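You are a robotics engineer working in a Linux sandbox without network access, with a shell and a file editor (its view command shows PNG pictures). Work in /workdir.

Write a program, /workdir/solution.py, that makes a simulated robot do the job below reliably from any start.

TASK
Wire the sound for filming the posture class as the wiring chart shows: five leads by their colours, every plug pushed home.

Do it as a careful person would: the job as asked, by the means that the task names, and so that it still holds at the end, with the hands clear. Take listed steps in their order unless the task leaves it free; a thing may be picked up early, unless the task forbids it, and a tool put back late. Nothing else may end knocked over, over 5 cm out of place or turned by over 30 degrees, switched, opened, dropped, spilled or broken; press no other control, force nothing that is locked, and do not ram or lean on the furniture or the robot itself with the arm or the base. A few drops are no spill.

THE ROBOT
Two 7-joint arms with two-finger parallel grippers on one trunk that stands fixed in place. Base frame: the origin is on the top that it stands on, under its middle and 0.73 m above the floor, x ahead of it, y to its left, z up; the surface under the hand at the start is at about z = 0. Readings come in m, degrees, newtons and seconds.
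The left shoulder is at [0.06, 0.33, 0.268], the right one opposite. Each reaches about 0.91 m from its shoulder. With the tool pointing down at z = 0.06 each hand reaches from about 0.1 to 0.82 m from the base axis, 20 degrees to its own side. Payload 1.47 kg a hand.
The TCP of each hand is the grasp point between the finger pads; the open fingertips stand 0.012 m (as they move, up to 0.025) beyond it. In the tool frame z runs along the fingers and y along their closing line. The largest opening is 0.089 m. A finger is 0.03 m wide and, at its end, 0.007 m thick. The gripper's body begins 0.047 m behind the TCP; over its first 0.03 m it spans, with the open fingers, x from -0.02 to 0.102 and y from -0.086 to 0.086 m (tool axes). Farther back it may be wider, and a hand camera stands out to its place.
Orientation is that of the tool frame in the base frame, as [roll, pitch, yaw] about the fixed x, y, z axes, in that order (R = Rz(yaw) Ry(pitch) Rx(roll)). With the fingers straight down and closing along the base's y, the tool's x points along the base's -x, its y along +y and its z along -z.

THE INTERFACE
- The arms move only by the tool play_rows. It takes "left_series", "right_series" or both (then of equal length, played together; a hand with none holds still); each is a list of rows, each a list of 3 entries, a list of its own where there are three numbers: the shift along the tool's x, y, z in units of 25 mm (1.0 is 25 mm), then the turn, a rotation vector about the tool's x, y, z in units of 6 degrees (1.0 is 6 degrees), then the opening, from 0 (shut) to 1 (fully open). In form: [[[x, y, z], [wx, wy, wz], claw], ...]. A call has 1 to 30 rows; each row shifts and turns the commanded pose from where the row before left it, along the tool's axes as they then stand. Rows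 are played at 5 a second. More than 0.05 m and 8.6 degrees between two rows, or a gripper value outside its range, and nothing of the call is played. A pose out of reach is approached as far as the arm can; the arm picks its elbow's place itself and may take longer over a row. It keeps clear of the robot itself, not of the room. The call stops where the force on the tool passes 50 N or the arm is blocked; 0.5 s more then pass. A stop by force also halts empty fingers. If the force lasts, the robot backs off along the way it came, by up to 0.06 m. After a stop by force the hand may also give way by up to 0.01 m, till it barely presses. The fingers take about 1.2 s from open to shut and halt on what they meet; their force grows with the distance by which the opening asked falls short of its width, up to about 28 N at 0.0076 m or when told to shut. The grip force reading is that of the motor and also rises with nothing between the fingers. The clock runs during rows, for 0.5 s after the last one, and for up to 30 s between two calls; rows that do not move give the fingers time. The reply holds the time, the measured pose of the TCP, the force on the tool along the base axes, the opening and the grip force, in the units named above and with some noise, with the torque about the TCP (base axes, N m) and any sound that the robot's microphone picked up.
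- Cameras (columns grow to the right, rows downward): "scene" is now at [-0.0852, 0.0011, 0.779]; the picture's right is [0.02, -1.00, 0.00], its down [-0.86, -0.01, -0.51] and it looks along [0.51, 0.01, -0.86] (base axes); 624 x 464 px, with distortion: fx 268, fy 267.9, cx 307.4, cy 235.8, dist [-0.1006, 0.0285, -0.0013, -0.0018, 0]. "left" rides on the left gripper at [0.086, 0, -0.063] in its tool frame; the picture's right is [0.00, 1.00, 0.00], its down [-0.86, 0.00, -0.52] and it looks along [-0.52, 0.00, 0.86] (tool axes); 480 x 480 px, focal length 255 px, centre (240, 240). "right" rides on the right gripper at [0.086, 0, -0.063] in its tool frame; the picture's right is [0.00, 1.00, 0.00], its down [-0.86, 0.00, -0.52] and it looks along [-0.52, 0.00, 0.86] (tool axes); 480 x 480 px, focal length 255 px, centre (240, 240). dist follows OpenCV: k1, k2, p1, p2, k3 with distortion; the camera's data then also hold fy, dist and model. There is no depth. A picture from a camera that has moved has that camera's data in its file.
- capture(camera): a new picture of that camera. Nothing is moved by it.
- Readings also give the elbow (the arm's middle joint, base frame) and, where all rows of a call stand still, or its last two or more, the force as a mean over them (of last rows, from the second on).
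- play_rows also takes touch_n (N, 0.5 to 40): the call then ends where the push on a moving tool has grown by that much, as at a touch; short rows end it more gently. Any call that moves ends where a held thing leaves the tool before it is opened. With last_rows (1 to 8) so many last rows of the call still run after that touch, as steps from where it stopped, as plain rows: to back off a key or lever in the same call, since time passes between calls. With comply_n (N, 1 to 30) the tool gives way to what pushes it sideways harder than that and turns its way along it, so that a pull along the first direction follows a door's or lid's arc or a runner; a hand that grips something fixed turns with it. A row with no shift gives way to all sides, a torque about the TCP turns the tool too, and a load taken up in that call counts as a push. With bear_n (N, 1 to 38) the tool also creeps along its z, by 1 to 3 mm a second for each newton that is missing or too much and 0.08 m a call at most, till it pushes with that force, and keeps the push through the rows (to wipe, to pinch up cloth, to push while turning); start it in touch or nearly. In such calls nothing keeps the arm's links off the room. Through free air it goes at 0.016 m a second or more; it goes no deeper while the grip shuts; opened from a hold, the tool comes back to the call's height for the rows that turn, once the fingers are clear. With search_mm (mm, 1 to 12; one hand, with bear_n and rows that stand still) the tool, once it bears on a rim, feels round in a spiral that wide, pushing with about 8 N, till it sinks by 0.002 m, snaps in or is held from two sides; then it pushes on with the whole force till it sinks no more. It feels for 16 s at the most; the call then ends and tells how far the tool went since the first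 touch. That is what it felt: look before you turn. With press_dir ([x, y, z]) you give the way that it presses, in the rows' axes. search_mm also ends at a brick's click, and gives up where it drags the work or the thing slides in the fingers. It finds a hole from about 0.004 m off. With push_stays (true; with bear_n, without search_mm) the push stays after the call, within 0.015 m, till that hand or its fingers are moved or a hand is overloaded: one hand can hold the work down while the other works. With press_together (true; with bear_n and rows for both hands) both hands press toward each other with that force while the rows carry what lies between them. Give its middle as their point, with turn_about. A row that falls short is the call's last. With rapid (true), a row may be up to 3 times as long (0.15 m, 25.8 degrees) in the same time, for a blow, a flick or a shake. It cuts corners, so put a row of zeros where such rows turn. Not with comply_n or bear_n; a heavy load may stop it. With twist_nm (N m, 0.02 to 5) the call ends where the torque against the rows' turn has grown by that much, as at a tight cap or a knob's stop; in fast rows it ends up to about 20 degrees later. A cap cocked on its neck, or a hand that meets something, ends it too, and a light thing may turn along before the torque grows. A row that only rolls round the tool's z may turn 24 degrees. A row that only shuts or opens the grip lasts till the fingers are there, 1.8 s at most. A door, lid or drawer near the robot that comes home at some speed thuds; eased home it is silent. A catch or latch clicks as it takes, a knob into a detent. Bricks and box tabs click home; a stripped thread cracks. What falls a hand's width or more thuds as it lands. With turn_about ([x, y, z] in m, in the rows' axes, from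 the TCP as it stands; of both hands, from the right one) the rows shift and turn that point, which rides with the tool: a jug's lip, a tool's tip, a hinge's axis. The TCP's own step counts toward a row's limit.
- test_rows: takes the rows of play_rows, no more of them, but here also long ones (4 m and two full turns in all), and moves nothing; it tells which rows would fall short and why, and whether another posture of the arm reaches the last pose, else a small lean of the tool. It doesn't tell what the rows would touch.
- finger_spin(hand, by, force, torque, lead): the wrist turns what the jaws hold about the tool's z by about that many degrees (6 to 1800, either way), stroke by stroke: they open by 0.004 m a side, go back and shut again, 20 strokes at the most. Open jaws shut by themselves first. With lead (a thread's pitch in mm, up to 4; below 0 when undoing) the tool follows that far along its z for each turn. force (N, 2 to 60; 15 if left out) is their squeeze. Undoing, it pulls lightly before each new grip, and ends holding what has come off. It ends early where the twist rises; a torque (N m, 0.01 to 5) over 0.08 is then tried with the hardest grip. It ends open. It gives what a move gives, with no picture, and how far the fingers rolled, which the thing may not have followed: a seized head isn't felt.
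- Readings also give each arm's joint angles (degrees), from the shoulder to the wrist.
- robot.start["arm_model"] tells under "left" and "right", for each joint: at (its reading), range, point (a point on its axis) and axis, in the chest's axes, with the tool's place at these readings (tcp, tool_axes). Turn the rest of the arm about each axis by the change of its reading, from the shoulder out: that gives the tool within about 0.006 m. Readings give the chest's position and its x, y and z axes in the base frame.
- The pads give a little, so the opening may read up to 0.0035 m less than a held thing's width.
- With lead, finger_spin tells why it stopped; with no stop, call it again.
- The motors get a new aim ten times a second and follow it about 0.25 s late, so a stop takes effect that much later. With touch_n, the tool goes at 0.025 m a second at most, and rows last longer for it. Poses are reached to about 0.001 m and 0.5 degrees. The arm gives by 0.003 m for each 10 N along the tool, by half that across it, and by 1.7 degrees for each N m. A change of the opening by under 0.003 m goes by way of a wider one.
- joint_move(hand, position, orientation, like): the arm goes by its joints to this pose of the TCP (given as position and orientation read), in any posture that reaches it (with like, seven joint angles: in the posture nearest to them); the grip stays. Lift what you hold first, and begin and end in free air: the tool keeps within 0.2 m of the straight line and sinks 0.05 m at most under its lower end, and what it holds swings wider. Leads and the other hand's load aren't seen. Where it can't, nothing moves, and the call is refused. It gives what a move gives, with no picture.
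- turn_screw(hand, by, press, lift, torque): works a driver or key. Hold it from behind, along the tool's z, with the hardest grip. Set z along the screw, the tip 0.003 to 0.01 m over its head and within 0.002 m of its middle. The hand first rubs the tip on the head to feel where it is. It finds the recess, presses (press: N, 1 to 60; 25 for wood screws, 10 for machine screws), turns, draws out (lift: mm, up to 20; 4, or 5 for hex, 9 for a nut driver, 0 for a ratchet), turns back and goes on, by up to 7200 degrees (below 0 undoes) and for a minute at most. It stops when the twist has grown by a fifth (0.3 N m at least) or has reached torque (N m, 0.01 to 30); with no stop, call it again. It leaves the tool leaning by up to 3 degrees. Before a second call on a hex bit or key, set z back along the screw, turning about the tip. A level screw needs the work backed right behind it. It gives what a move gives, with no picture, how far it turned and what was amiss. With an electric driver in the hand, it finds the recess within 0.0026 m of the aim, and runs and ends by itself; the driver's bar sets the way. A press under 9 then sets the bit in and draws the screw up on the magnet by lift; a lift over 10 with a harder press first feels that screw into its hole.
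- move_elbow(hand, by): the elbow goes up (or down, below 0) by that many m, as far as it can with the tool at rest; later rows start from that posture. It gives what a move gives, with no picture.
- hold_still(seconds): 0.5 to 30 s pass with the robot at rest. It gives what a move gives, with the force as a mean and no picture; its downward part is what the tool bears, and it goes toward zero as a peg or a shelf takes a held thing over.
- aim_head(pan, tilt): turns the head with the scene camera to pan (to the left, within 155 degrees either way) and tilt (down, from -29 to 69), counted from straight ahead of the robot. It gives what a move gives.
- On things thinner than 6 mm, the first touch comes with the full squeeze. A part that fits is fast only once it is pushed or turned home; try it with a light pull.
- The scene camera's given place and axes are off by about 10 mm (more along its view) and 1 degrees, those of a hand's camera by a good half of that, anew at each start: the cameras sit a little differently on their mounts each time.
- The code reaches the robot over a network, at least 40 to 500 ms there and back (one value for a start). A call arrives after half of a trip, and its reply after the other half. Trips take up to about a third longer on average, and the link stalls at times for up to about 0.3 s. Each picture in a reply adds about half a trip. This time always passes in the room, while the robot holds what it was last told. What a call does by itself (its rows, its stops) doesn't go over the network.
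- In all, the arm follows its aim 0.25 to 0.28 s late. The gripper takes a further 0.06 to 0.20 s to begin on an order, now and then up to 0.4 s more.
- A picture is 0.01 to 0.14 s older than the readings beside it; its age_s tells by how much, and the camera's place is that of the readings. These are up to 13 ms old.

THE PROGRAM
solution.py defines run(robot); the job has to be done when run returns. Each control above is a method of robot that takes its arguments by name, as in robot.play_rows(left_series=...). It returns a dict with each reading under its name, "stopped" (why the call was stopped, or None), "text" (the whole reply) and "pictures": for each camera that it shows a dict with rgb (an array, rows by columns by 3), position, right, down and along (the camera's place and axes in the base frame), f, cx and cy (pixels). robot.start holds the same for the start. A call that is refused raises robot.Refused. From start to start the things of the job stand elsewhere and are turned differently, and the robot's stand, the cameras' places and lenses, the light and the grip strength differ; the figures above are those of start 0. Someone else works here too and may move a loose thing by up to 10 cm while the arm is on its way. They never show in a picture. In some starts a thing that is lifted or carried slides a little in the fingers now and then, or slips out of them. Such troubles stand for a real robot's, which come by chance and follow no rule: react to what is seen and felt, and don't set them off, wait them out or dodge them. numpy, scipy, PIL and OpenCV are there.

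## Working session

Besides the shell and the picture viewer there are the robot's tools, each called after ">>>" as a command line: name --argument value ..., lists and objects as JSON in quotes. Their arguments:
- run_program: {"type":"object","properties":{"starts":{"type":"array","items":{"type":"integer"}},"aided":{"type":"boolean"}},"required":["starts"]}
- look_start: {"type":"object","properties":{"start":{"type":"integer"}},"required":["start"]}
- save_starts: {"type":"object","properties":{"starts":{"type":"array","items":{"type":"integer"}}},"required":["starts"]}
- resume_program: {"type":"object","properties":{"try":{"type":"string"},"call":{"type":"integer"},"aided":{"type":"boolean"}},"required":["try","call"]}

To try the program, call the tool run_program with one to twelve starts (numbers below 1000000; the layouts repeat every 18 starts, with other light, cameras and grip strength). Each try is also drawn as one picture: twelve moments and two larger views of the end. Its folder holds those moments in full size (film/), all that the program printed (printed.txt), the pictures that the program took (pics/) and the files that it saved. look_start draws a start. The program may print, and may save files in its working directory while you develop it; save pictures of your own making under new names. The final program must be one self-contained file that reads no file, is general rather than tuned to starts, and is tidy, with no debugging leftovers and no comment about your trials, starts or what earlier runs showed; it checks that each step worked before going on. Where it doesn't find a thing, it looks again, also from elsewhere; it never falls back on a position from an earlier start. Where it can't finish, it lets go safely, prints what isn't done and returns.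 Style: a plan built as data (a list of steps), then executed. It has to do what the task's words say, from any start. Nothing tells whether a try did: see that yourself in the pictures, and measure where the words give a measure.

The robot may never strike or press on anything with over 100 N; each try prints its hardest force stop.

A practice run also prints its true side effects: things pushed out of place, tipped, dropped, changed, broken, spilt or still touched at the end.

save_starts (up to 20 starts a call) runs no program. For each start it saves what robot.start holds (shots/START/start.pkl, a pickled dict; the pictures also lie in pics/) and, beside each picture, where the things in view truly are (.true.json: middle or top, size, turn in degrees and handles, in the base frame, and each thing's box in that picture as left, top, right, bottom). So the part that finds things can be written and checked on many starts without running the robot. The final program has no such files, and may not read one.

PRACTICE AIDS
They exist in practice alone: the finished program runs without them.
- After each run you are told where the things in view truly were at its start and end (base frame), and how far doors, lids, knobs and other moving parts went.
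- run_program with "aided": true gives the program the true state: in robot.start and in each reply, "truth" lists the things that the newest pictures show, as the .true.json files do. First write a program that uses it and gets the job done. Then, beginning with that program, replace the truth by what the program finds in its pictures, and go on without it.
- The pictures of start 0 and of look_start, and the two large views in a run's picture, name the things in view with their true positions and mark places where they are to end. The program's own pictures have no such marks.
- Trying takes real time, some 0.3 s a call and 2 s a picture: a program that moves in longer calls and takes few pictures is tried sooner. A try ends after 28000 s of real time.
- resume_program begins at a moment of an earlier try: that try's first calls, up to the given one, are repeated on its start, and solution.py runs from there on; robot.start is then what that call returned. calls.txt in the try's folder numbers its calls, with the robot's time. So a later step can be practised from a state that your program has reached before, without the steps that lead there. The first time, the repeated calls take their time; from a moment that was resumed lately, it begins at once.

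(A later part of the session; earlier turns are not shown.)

```bash
cd /workdir; ls; wc src/*.py; cat src/p1.py
```

```text
__pycache__
build.py
hover.txt
hv.py
kin.py
labels.pkl
lib0.py
log.txt
mt.py
off.py
pics
runs
shots
solution.py
src
src_v2
start0
t1.py
t10.py
t11.py
t12.py
t13.py
t2.py
t3.py
t4.py
t5.py
t6.py
t7.py
t8.py
t9.py
v
vu.py
   10    53   734 src/dev.py
  464  2474 19743 src/p1.py
  211  1293 10920 src/p2.py
  145  1066  8338 src/p3.py
  537  3232 29091 src/p4.py
   86   228  5262 src/t_job.py
   40   145  2499 src/t_probe.py
   31    99  1481 src/t_survey.py
 1524  8590 78068 total
"""Wires the sound for the posture class: five leads, each plug pushed home in its socket.

Each plug is taken from the table with a leaning hand, turned upright, measured in the fingers by
the other hand's camera, and pushed into its socket until it snaps in and stands a light pull.
Lengths are in metres and angles in degrees; a pose is a pair (position, rotation matrix).
"""
from dataclasses import dataclass, field
from itertools import islice, product

import cv2
import numpy as np
from PIL import Image, ImageDraw, ImageFont
from scipy.optimize import least_squares, linear_sum_assignment
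from scipy.spatial.transform import Rotation

UP = np.array([0.0, 0.0, 1.0])
STILL = (np.zeros(3), np.zeros(3))
HANDS = ("left", "right")
FULL_GAP = 0.089
FINGER_END = 0.025
FINGER_HALF = 0.015
FINGER_THICK = 0.007
CAMERA_AT = np.array([0.086, 0.0, -0.063])
CAMERA_SLANT = 31.2
CARRY_HEIGHT = 0.165

BODY = 0.028
RELIEF = 0.010
RING_RADIUS = 0.0083
HOLE_RADII = (0.0022, 0.0036)
LABEL_AHEAD = 0.0162


@dataclass(frozen=True)
class Lead:
    """A lead's colour, and the size of the plugs at its ends."""
    colour: str
    hue: float
    saturation: float
    radius: float
    pin: float


@dataclass(frozen=True)
class Panel:
    """What surrounds a socket: its height, its lettering's size, and blocks (from, to, half width, top) behind it."""
    top: float
    lettering: tuple
    blocks: tuple


RED = Lead("red", 3, 0.52, 0.0075, 0.030)
YELLOW = Lead("yellow", 51, 0.56, 0.006, 0.014)
GREEN = Lead("green", 124, 0.34, 0.006, 0.014)
BLUE = Lead("blue", 222, 0.44, 0.006, 0.014)
PURPLE = Lead("purple", 267, 0.35, 0.0075, 0.030)
LEADS = (RED, YELLOW, GREEN, BLUE, PURPLE)

MIXER_BLOCKS = ((-0.025, 0.086, 0.024, 0.049), (0.03, 0.086, 0.024, 0.06))
PANELS = {
    "MIC OUT": Panel(0.0427, (0.031, 0.0056), ((-0.025, 0.086, 0.035, 0.043), (0.025, 0.086, 0.025, 0.186))),
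    "CLIP OUT": Panel(0.0388, (0.031, 0.005), ((-0.025, 0.076, 0.035, 0.039), (0.055, 0.076, 0.035, 0.116))),
    "MUSIC OUT": Panel(0.0327, (0.031, 0.0042), ((-0.025, 0.076, 0.031, 0.033), (0.04, 0.076, 0.031, 0.11))),
    "CAM IN": Panel(0.031, (0.029, 0.0058), ((-0.025, 0.086, 0.034, 0.031), (0.022, 0.086, 0.042, 0.115))),
    "SPKR IN": Panel(0.071, (0.031, 0.0056), ((-0.026, 0.076, 0.036, 0.071), (0.035, 0.076, 0.02, 0.082))),
    "CLIP": Panel(0.0489, (0.019, 0.0058), MIXER_BLOCKS),
    "MIC": Panel(0.0489, (0.015, 0.0058), MIXER_BLOCKS),
    "MUSIC": Panel(0.0489, (0.0265, 0.0058), MIXER_BLOCKS),
    "SPKR": Panel(0.0489, (0.0225, 0.0058), MIXER_BLOCKS),
    "CAM": Panel(0.0489, (0.0185, 0.0058), MIXER_BLOCKS),
}


@dataclass
class Socket:
    label: str
    place: np.ndarray
    turn: float
    lead: Lead = None
    home: bool = False
    failed_approaches: list = field(default_factory=list)


@dataclass
class Plug:
    """The shoulder is the middle of the body's front face; the direction is that of the pin."""
    lead: Lead
    shoulder: np.ndarray
    direction: np.ndarray

    def at(self, along):
        return self.shoulder + np.multiply.outer(along, self.direction)

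    def carried(self, before, after):
        """The plug, had it gone with a hand from one pose to another."""
        R = after[1] @ before[1].T
        return Plug(self.lead, after[0] + R @ (self.shoulder - before[0]), R @ self.direction)


@dataclass
class Hold:
    """What a hand has taken: the plug as it lay, the hand's pose there, and the gap that the fingers shut to."""
    plug: Plug
    pose: tuple
    gap: float


class Setback(Exception):
    """A step did not work out; the message says what was seen or felt."""


class Refusal(Setback):
    """The robot would not carry out a call."""


# ---------------------------------------------------------------- geometry

def norm(v):
    return np.linalg.norm(v, axis=-1)


def unit(v):
    return v / norm(v)[..., None]


def dot(a, b):
    return np.sum(a * b, axis=-1)


def apply(R, v):
    return (R @ np.asarray(v, float)[..., None])[..., 0]


def inverse(R):
    return np.swapaxes(R, -1, -2)


def wrap(degrees):
    return (degrees + 180) % 360 - 180


def heading(azimuth):
    a = np.radians(azimuth)
    return np.stack([np.cos(a), np.sin(a), 0 * a], axis=-1)


def azimuth_of(v):
    return np.degrees(np.arctan2(v[..., 1], v[..., 0]))


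def axis_rotation(axis, radians):
    a = np.asarray(radians, float)[..., None, None]
    K = np.cross(np.eye(3), np.asarray(axis, float)[..., None, :])
    return np.eye(3) + np.sin(a) * K + (1 - np.cos(a)) * (K @ K)


def angle_about(axis, a, b):
    """The turn about the axis that brings a towards b, in radians."""
    return np.arctan2(dot(axis, np.cross(a, b)), dot(a, b) - dot(a, axis) * dot(b, axis))


def angles_for_dot(axis, a, b, value):
    """Both turns of a about the axis after which its product with b has that value."""
    fixed = dot(a, axis) * dot(b, axis)
    c, s = dot(a, b) - fixed, dot(b, np.cross(axis, a))
    with np.errstate(invalid="ignore", divide="ignore"):
        spread = np.arccos((value - fixed) / np.hypot(c, s))
    return np.stack([np.arctan2(s, c) + spread, np.arctan2(s, c) - spread])


def leaning(azimuth, lean):
    """A hand with its camera on the azimuth's side, the fingers leaning that way from straight down."""
    d, a = heading(azimuth), np.radians(lean)
    x, z = d * np.cos(a) + UP * np.sin(a), d * np.sin(a) - UP * np.cos(a)
    return np.stack([x, np.cross(z, x), z], axis=1)


def shifted(pose, by):
    return pose[0] + by, pose[1]


def box_distance(points, boxes):
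    """Distance of each point to the nearest upright box (x, y, azimuth, half length, half width, top)."""
    boxes = np.asarray(boxes, float)
    dx, dy = points[..., None, 0] - boxes[:, 0], points[..., None, 1] - boxes[:, 1]
    c, s = np.cos(np.radians(boxes[:, 2])), np.sin(np.radians(boxes[:, 2]))
    u = np.maximum(np.abs(dx * c + dy * s) - boxes[:, 3], 0)
    v = np.maximum(np.abs(dy * c - dx * s) - boxes[:, 4], 0)
    w = np.maximum(points[..., None, 2] - boxes[:, 5], 0)
    return np.sqrt((u * u + v * v + w * w).min(axis=-1))


# ---------------------------------------------------------------- the arms

def hand_balls(gap):
    """Balls (x, y, z, radius) in the tool frame that cover the gripper, its camera and the wrist."""
    balls = [(0.094, 0, -0.082, 0.022), (0.058, 0, -0.11, 0.016), (-0.04, 0, -0.105, 0.028),
             (0, 0, -0.068, 0.023), (0, 0, -0.165, 0.047), (0, 0, -0.205, 0.055), (0, 0, -0.247, 0.06)]
    for side in (-1, 1):
        pad = side * gap / 2
        balls += [(x, pad + side * 0.0035, 0.0215, 0.004) for x in (-0.0115, 0, 0.0115)]
        balls += [(x, pad + side * 0.006, z, 0.008) for x in (-0.008, 0.008) for z in (0.008, -0.008)]
        balls += [(x, pad + side * y, z, 0.009) for x in (-0.007, 0.007) for y, z in ((0.012, -0.022), (0.026, -0.037))]
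        balls += [(0, pad + side * 0.029, -0.056, 0.014)]
        balls += [(0, side * 0.029, z, r) for z, r in ((-0.068, 0.024), (-0.095, 0.029), (-0.125, 0.034))]
    return np.array(balls, float)


class Linkage:
    """Forward and inverse kinematics of one arm, from the model that the robot gives."""

    LINK_RADII = np.array([0.065, 0.065, 0.065, 0.08, 0.065, 0.06, 0.055, 0.05, 0.055])

    def __init__(self, model, chest):
        self.at = np.array(model["at"])
        self.low, self.high = np.array(model["range"]).T
        self.points = np.array(model["point"]) + chest
        self.axes = unit(np.array(model["axis"]))
        self.tcp = np.array(model["tcp"]) + chest
        self.tool = np.array(model["tool_axes"]).T
        self.shoulder = self.points[0]

    def frames(self, q):
        turns = np.radians(q - self.at)
        R, p, frames = np.eye(3), np.zeros(3), []
        for j, (axis, point) in enumerate(zip(self.axes, self.points)):
            step = axis_rotation(axis, turns[..., j])
            p, R = p + apply(R, point - apply(step, point)), R @ step
            frames.append((p, R))
        return frames

    def pose(self, q):
        p, R = self.frames(q)[6]
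        return p + apply(R, self.tcp), R @ self.tool

    def balls(self, q, gap):
        """Centres and radii of balls over the links (first) and the hand, for postures q."""
        frames = self.frames(q)
        upper, elbow, wrist = (frames[j][0] + apply(frames[j][1], self.points[j]) for j in (2, 3, 4))
        forearm = apply(frames[4][1], self.axes[4])
        forearm = forearm * np.sign(dot(forearm, elbow - wrist))[..., None]
        links = [self.shoulder + (upper - self.shoulder) * part for part in (0.35, 0.7, 1.0)] + [elbow]
        links += [wrist + forearm * back for back in (0.3, 0.22, 0.15, 0.075, 0.0)]
        hand = hand_balls(gap)
        p, R = frames[6]
        on_hand = p[..., None, :] + (self.tcp + hand[:, :3] @ self.tool.T) @ inverse(R)
        return np.concatenate([np.stack(links, axis=-2), on_hand], axis=-2), np.r_[self.LINK_RADII, hand[:, 3]]

    def postures(self, pose):
        """The postures that reach the pose, solved in closed form for each angle of the last joint."""
        a, elbow, wrist = self.axes, self.points[3], self.points[4]
        t7 = np.radians(np.arange(self.low[6], self.high[6], 3.0) - self.at[6])
        whole = pose[1] @ self.tool.T
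        G = whole @ axis_rotation(a[6], -t7)
        reach = pose[0] + whole @ (self.points[6] - self.tcp) + apply(G, wrist - self.points[6]) - self.shoulder
        fore, upper = wrist - elbow, self.shoulder - elbow
        t4 = angles_for_dot(a[3], fore, upper, (fore @ fore + upper @ upper - dot(reach, reach)) / 2)
        R4 = axis_rotation(a[3], t4)
        aim = axis_rotation(unit(unit(apply(R4, fore) - upper) + unit(reach)), np.pi)
        swivel = angles_for_dot(unit(reach), apply(aim @ R4, a[4]), apply(G, a[5]), 0.0)
        R3 = axis_rotation(unit(reach), swivel) @ aim
        rest = inverse(R3 @ R4) @ G
        t5 = angle_about(a[4], a[5], apply(rest, a[5]))
        t6 = -angle_about(a[5], a[4], apply(inverse(rest), a[4]))
        t2 = angles_for_dot(a[1], a[2], a[0], dot(apply(R3, a[2]), a[0]))
        R2 = axis_rotation(a[1], t2)
        t1 = angle_about(a[0], apply(R2, a[2]), apply(R3, a[2]))
        t3 = angle_about(a[2], a[1], apply(inverse(axis_rotation(a[0], t1) @ R2) @ R3, a[1]))
        q = np.degrees(np.stack(np.broadcast_arrays(t1, t2, t3, t4, t5, t6, t7), axis=-1)).reshape(-1, 7)
        middle = (self.low + self.high) / 2
        q = wrap(q + self.at - middle) + middle
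        usable = np.all((q > self.low + 6) & (q < self.high - 6), axis=1)
        return q[usable & (q[:, 5] > 10) & (np.abs(q[:, [0, 2, 4]]).max(axis=1) < 140)]

    def strain(self, q):
        """How awkward a posture is: twisted, or near the end of a joint."""
        margin = np.minimum(q - self.low, self.high - q)
        twist = (q[..., 2] / 60) ** 2 + (q[..., 4] / 80) ** 2 + (q[..., 1] / 90) ** 2
        return twist + 6 * np.exp(-margin / 12).sum(axis=-1) + 6 * np.exp(-np.abs(q[..., 5]) / 15)


class Arm:
    """One arm with its gripper and camera; long moves are planned by joints, short ones are straight."""

    TRUNK = [(-0.02, 0, 0, 0.03, 0.03, 0.9), (0.0, 0, 0, 0.09, 0.03, 0.13), (0.02, 0, 0, 0.05, 0.05, 0.07)]
    PARKED = np.array([-65.0, -20, 0, 125, 0, 76, 0])

    def __init__(self, cell, name):
        start = cell.robot.start
        self.cell, self.name, self.side = cell, name, 1 if name == "left" else -1
        self.linkage = Linkage(start["arm_model"][name], UP * start["chest position"][2])
        self.opening = min(self.gap, FULL_GAP)
        self.mount, self.white = np.zeros(6), np.ones(3)
        self.holding = None

    def reading(self, what):
        return np.array(self.cell.reading[f"{self.name}_{what}"])

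    @property
    def pose(self):
        return self.reading("position"), Rotation.from_euler("xyz", self.reading("orientation"), degrees=True).as_matrix()

    @property
    def joints(self):
        return self.reading("joint angles")

    @property
    def gap(self):
        return float(self.reading("finger_gap"))

    @property
    def other(self):
        return self.cell.arms[HANDS[self.side > 0]]

    def clearance(self, q, gap=None, other_at=None):
        """For postures q: the room left to the things on the table, and to the robot itself."""
        centres, radii = self.linkage.balls(q, self.gap if gap is None else gap)
        links = len(Linkage.LINK_RADII)
        spare = np.where(np.arange(len(radii)) < links, 0.03, 0.0)
        things = box_distance(centres, self.cell.obstacles()) - radii - spare
        big = radii > 0.02
        things[..., big] = np.minimum(things, centres[..., 2] - radii - spare)[..., big]
        x, y, z = self.linkage.shoulder
        robot = box_distance(centres, self.TRUNK + [(x, -y, 0, 0.065, 0.065, z + 0.06)]) - radii
        own = box_distance(centres[..., links - 2:, :], [(x, y, 0, 0, 0, z)]) - radii[links - 2:] - 0.06
        theirs, their_radii = self.other.linkage.balls(self.other.joints if other_at is None else other_at, self.other.gap)
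        mine, coarse = radii > 0.0075, their_radii > 0.0075
        apart = norm(centres[..., mine, None, :] - theirs[coarse]) - radii[mine, None] - their_radii[coarse] - 0.015
        return things.min(axis=-1), np.minimum.reduce([robot.min(axis=-1), own.min(axis=-1), apart.min(axis=(-1, -2))])

    def options(self, pose, margin=0.02, **setting):
        """The clear postures at a pose, with their costs."""
        q = self.linkage.postures(pose)
        if not len(q):
            return q, np.zeros(0)
        q = q[np.argsort(self.linkage.strain(q))][:120][::1 + (len(q) > 60)]
        things, robot = self.clearance(q, **setting)
        clear = (things > margin) & (robot > 0.005)
        return q[clear], (self.linkage.strain(q) + 3 * np.exp(-np.maximum(robot, 0) / 0.025))[clear]

    def line_is_clear(self, a, b, margin):
        q = a + (b - a) * np.linspace(0, 1, int(np.abs(b - a).max() / 3) + 3)[:, None]
        things, robot = self.clearance(q)
        return (things.min() > min(margin, things[0] - 0.002, things[-1] - 0.002)
                and robot.min() > min(0.005, robot[0] - 0.002))

    def swing(self, q):
        """Goes to a posture in a straight line of the joints, in stretches short enough to stay on it."""
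        first = self.joints
        count = int(np.max(np.abs(q - first) / ([65] * 6 + [150]))) + 1
        for i in range(1, count + 1):
            like = first + (q - first) * i / count
            p, R = self.linkage.pose(like)
            self.cell.call("joint_move", hand=self.name, position=p.tolist(), like=like.tolist(),
                           orientation=Rotation.from_matrix(R).as_euler("xyz", degrees=True).tolist())
            if self.cell.reading["stopped"]:
                raise Setback(f"the {self.name} arm was stopped on its way: {self.cell.reading['stopped']}")

    def ways(self, goals):
        """Clear ways from the present posture to any of the goals: first the direct ones, then detours."""
        for goal in goals:
            if self.line_is_clear(self.joints, goal, 0.02):
                yield [goal]
        chance = np.random.default_rng(0)
        for spread in (12, 25, 45):
            for goal in goals[:3]:
                now = self.joints
                vias = now + (goal - now) * chance.uniform(0.1, 0.9, (80, 1)) + chance.normal(0, spread, (80, 7))
                vias = np.clip(vias, self.linkage.low + 10, self.linkage.high - 10)
                things, robot = self.clearance(vias)
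                vias = vias[(things > 0.04) & (robot > 0.02) & (vias[:, 5] > 15)]
                for via in vias[np.argsort(norm(vias - now) + norm(vias - goal))][:20]:
                    if self.line_is_clear(self.joints, via, 0.02) and self.line_is_clear(via, goal, 0.02):
                        yield [via, goal]

    def travel(self, goals):
        """Goes through free air to one of these postures, the earlier ones preferred."""
        for way in islice(self.ways(goals), 6):
            try:
                for q in way:
                    self.swing(q)
                return
            except Refusal:
                continue
        raise Setback(f"the {self.name} arm has no clear way")

    def follow(self, chain):
        """Goes through postures that lie close together."""
        for q in chain:
            try:
                self.swing(q)
            except Refusal:
                if self.slide(self.linkage.pose(q)):
                    raise Setback(f"the {self.name} arm was stopped on its way") from None

    def go(self, pose, margin=0.02):
        q, costs = self.options(pose, margin)
        self.travel(q[np.argsort(costs + norm(q - self.joints) / 150)][:30:4])

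    def route(self, stops, first=None, **setting):
        """The cheapest smooth chain of postures through stops of (pose, margin), and its cost."""
        last, total, stages = first, np.zeros(1), []
        for pose, margin in stops:
            q, costs = self.options(pose, margin, **setting)
            if not len(q):
                return None, np.inf
            step = np.zeros((len(q), 1, 7)) if last is None else q[:, None] - last.reshape(-1, 7)
            sums = total + np.where(np.abs(step).max(axis=-1) < 60, dot(step, step) / 80 ** 2, np.inf)
            stages.append((q, sums.argmin(axis=1)))
            last, total = q, sums.min(axis=1) + 2 * costs / len(stops)
        i, chain = total.argmin(), []
        for q, before in reversed(stages):
            chain.insert(0, q[i])
            i = before[i]
        return (chain, total.min()) if np.isfinite(total.min()) else (None, np.inf)

    def play(self, rows, **limits):
        """Plays rows of (shift, turn) in the tool's axes; tells whether something stopped them."""
        series = [[(np.asarray(shift) / 0.025).tolist(), (np.asarray(turn) / 6).tolist(), self.opening / FULL_GAP]
                  for shift, turn in rows]
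        return bool(self.cell.call("play_rows", **{f"{self.name}_series": series}, **limits)["stopped"])

    def slide(self, pose, step=0.02, **limits):
        """Moves straight to a pose nearby; tells whether something stopped the hand."""
        p, R = self.pose
        turn = Rotation.from_matrix(R.T @ pose[1]).as_rotvec(degrees=True)
        count = int(np.clip(np.ceil(max(norm(pose[0] - p) / step, norm(turn) / 5)), 1, 30))
        along = [R @ Rotation.from_rotvec(turn * i / count, degrees=True).as_matrix() for i in range(count)]
        return self.play([(Ri.T @ (pose[0] - p) / count, turn / count) for Ri in along], **limits)

    def set_gap(self, gap):
        if gap != self.opening:
            self.opening = gap
            self.play([STILL])

    def check_hold(self):
        if self.holding and self.gap < self.holding.gap - 0.003:
            raise Setback(f"the {self.holding.plug.lead.colour} plug has slipped from the pads")

    def let_go(self, gap):
        self.holding = None
        self.set_gap(gap)
        self.rise(CARRY_HEIGHT)

    def look(self):
        return View(self.cell.call("capture", camera=self.name)["pictures"][self.name], self)

    def rise(self, height):
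        p, R = self.pose
        if p[2] < height - 0.005:
            self.slide((p + UP * (height - p[2]), R))

    def park(self):
        """Takes the arm up and out to its own side, away from the other's work."""
        if np.abs(self.joints[:6] - self.PARKED[:6]).max() > 8:
            self.travel([np.r_[self.PARKED[:6], np.clip(self.joints[6], -160, 160)]])


def camera_pose(place, azimuth, tilt):
    """The hand's pose with its camera at that place, looking towards the azimuth, tilted from straight down."""
    R = leaning(azimuth + 180, CAMERA_SLANT - tilt)
    return np.asarray(place, float) - R @ CAMERA_AT, R
```

```bash
cd /workdir; cat src/p3.py; cat src/dev.py; cat build.py
```

```text
# ---------------------------------------------------------------- plugs

def match_plug(view, tint, lead, spot, normal, directions):
    """The plug near the spot, square to the normal and in one of the directions, that best suits the colour."""
    r = lead.radius
    t, u = np.meshgrid(np.arange(0.012, -0.0461, -0.001), np.abs(np.arange(-0.016, 0.0161, 0.001)), indexing="ij")
    inside = [(t < -0.001) & (t > -BODY / 2) & (u < r - 0.001), (t < -BODY / 2) & (t > -BODY) & (u < r - 0.001),
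              (t < -BODY - 0.003) & (u < 0.002)]
    outside = [(t > 0.003) & (u < r), (t < 0) & (t > -BODY) & (u > r + 0.003), (t < -BODY - 0.006) & (u > 0.0055) & (u < r + 0.004)]
    pattern = sum(sign * zone / zone.sum() for sign, zones in ((1, inside), (-1, outside)) for zone in zones) / 3
    best = -np.inf, None
    for direction in directions:
        grid = sheet(spot, direction, np.cross(normal, direction), 0.046, 0.026, 0.001)
        _, score, _, (j, i) = cv2.minMaxLoc(cv2.matchTemplate(view.sample(tint, grid), pattern.astype(np.float32), cv2.TM_CCORR))
        if score > best[0]:
            best = score, Plug(lead, grid[i + 12, j + 16], direction)
    return best


def lying_plugs(view, lead):
    """Plugs of the lead that seem to lie on the table in this picture, as (score, plug)."""
    tint, unhidden = view.tint(lead), view.unhidden()
    table = level_grid(np.array([0.24, 0, lead.radius]), 0.36, 0.64, 0.002)
    steep = norm((table - view.place)[..., :2]) < 1.2 * view.place[2]
    plump = cv2.GaussianBlur(view.sample(tint, table), (0, 0), lead.radius / 0.003) * steep
    found = []
    for row, column, _ in peaks(plump, 0.55, 9)[:30]:
        score, plug = match_plug(view, tint, lead, grid_point(table, row, column), UP, heading(np.arange(0, 360, 10.0)))
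        if score > 0.6 and view.sample(unhidden, plug.at(np.linspace(-0.04, 0.008, 7))[None]).min() > 0.5:
            found.append((score, plug))
    return found


def outline_distance(view, pixels, plug, stretch, radius):
    """How far each pixel lies outside the picture of a stretch of the plug's axis, thickened to a cylinder."""
    ends = plug.at(np.array(stretch))
    across = unit(np.cross(plug.direction, ends[0] - view.place))
    circle = np.radians(np.arange(0, 360, 7.5))[:, None]
    rim = radius * (np.cos(circle) * across + np.sin(circle) * np.cross(plug.direction, across))
    outline = view.project(ends[:, None] + rim).reshape(-1, 2)
    (x0, y0), (x1, y1) = view.project(ends[0] + rim[0]), view.project(ends[1] + rim[0])
    (x2, y2), (x3, y3) = view.project(ends[0] - rim[0]), view.project(ends[1] - rim[0])
    sides = np.array([np.arctan2(x1 - x0, y0 - y1), np.arctan2(x3 - x2, y2 - y3)])
    angles = np.r_[sides, sides + np.pi, sides.mean() + circle[::2, 0]]
    normals = np.stack([np.cos(angles), np.sin(angles)])
    return (pixels @ normals - (outline @ normals).max(axis=0)).max(axis=1)


def fit_plug(guess, views, leeway, holder=None):
    """Fits the plug's outline to its colour in the pictures; gives the plug and how much of the colour is amiss.

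    The leeway says how freely the fit may leave the guess: along, sideways, upwards, in yaw and in pitch.
    """
    lead, plug = guess.lead, guess
    side = np.cross(UP, guess.direction) if holder is None else holder.pose[1][:, 1]
    side = unit(side - dot(side, guess.direction) * guess.direction)
    axes = np.stack([guess.direction, side, np.cross(guess.direction, side)], axis=1)

    def moved(x):
        return Plug(lead, guess.shoulder + axes @ x[:3], unit(axes @ np.r_[1, x[3:5]]))

    def patch(view, reach):
        corners = view.project(plug.at(np.array([-BODY - RELIEF, 0])))
        scale = view.focal / norm(plug.shoulder - view.place)
        border = 1.5 * scale * (lead.radius + reach)
        low, high = np.clip([corners.min(axis=0) - border, corners.max(axis=0) + border], 0, len(view.rgb) - 1).astype(int)
        pixels = np.mgrid[low[0]:high[0] + 1, low[1]:high[1] + 1].reshape(2, -1).T
        columns, rows = pixels.T
        others = sum(view.tint(other)[rows, columns] for other in LEADS if other != lead)
        use = (view.unhidden(holder)[rows, columns] > 0) & (others < 0.25)
        use &= outline_distance(view, pixels, plug, (-BODY, 0), lead.radius) < scale * reach + 1
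        if dot(view.place - plug.shoulder, plug.direction) > 0:
            use &= outline_distance(view, pixels, plug, (0, lead.pin), lead.radius / 3) > 1.5
        return view, pixels[use], view.tint(lead)[rows, columns][use]

    def misses(x, softness):
        trial, errors = moved(x), []
        for (view, pixels, tint), swell in zip(patches, x[5:]):
            outside = np.minimum(outline_distance(view, pixels, trial, (-BODY, 0), lead.radius),
                                 outline_distance(view, pixels, trial, (-BODY - RELIEF, -BODY), lead.radius * 0.55))
            errors.append(0.5 - 0.5 * np.tanh((outside - swell * 1000) / softness) - tint)
        return np.concatenate(errors + [x[:5] / leeway, x[5:] * 2000])

    x = np.zeros(5 + len(views))
    for reach, softness in ((0.006, 2.5), (0.003, 1.2)):
        patches = [patch(view, reach) for view in views]
        if min(len(pixels) for _, pixels, _ in patches) < 60:
            return guess, 1.0
        fit = least_squares(misses, x, args=(softness,), x_scale=[0.001] * 3 + [0.05] * 2 + [0.001] * len(views), max_nfev=12)
        x, plug = fit.x, moved(fit.x)
    return plug, float(np.mean(fit.fun ** 2))


def held_plug(view, guess):
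    """The plug between the pads, from both ends of its body in the holding hand's picture; None if they do not show.

    The ends give its place along its axis, and their distance in the picture tells how deep it sits in the fingers.
    """
    lead, side, step = guess.lead, view.hand_pose[1][:, 1], 0.0002
    front = np.cross(guess.direction, side)
    along, tint = np.arange(-BODY - 0.014, 0.014, step), view.tint(lead)

    def strips(across):
        rim = lead.radius * (across[:, None] * side + np.sqrt(1 - across[:, None] ** 2) * front)
        return view.sample(tint, guess.at(along)[:, None] + rim)

    def edge(profile, sign, near, reach):
        rise = sign * np.convolve(profile, np.r_[np.ones(8), 0, -np.ones(8)] / 8, "same") * (np.abs(along - near) < reach)
        weights = np.maximum(rise - 0.7 * rise.max(), 0) * (np.abs(along - along[rise.argmax()]) < 0.002)
        return (weights @ along / weights.sum() if rise.max() > 0.25 else np.nan)

    middle = strips(np.linspace(-0.8, 0.8, 13))
    shoulder = edge(np.quantile(middle, 0.6, axis=1), -1, 0.0, 0.012)
    if np.isnan(shoulder):
        return None
    tail = edge(strips(np.array([-0.8, -0.72, 0.72, 0.8])).mean(axis=1), 1, shoulder - BODY, 0.004)
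    offsets = np.linspace(-1.8, 1.8, 73) * lead.radius
    band = view.sample(tint, guess.at(shoulder - np.arange(0.001, 0.003, 0.0005))[:, None] + offsets[:, None] * side).mean(axis=0)
    return shoulder, tail, band @ offsets / band.sum()


def covered(views, points, plug=None, leads=LEADS):
    """For table points: how surely a cable lies there in every picture that shows them, the plug itself aside."""
    result = np.full(points.shape[:-1], np.inf)
    for view in views:
        colour = sum(view.sample(view.tint(lead), points) for lead in leads)
        if plug is not None:
            pixels = view.project(points).reshape(-1, 2)
            own = np.minimum(outline_distance(view, pixels, plug, (-BODY, 0), plug.lead.radius + 0.002),
                             outline_distance(view, pixels, plug, (-BODY - RELIEF, -BODY), 0.0055))
            colour = colour - (own < 0.5).reshape(colour.shape) * view.sample(view.tint(plug.lead), points)
        result = np.where(view.sample(view.unhidden(), points) > 0.5, np.minimum(result, colour), result)
    return np.where(np.isfinite(result), np.clip(2.5 * result - 0.5, 0, 1), 0.0)


def overlaid(views, lead):
    """How much of the lead runs under other leads: their colours where its own has a short gap."""
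    total = 0.0
    for view in views:
        own = (view.tint(lead) > 0.3).astype(np.uint8)
        gaps = cv2.morphologyEx(own, cv2.MORPH_CLOSE, cv2.getStructuringElement(cv2.MORPH_ELLIPSE, (13, 13))) - own
        total += sum((view.tint(other) * gaps)[:275].sum() for other in LEADS if other != lead)
    return total


import re  #DEV
LOG=open('log.txt','w')  #DEV
def log(*a): print(*a,file=LOG,flush=True)  #DEV
def truth(cell,plug):  #DEV
    T=[t for t in cell.reading.get('truth',[]) if t['name']==plug.lead.colour+' plug']  #DEV
    c=plug.at((plug.lead.pin-0.038)/2)  #DEV
    if T: t=min(T,key=lambda t:norm(np.array(t['centre'])-c)); log('      true-est',((t['centre']-c)*1000).round(1),'tilt',t['tilt'],'est',round(float(np.degrees(np.arccos(-plug.direction[2]))),1))  #DEV
def brief(arm):  #DEV
    r=arm.cell.reading  #DEV
    return f"o={r[arm.name+'_orientation']} F={r[arm.name+'_force']} gap={arm.gap} "+' '.join(re.findall(r'heard: [a-z, ]+',r['text']))+' '+re.sub(r'stopped in row \d+ \(\w+ hand\): ','',r['stopped'] or '')[:50]  #DEV
import sys,glob
parts=sorted(glob.glob('/workdir/src/p[0-9].py'))
s=''.join(open(p).read() for p in parts)
if 'final' in sys.argv: s=''.join(l for l in s.splitlines(True) if '#DEV' not in l)
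else: s+='\n\n'+open('/workdir/src/dev.py').read()
for a in sys.argv[1:]:
    if a.endswith('.py'): s+='\n'+open(a).read()
open('/workdir/solution.py','w').write(s); compile(s,'s','exec'); print(s.count('\n'),'lines')
```

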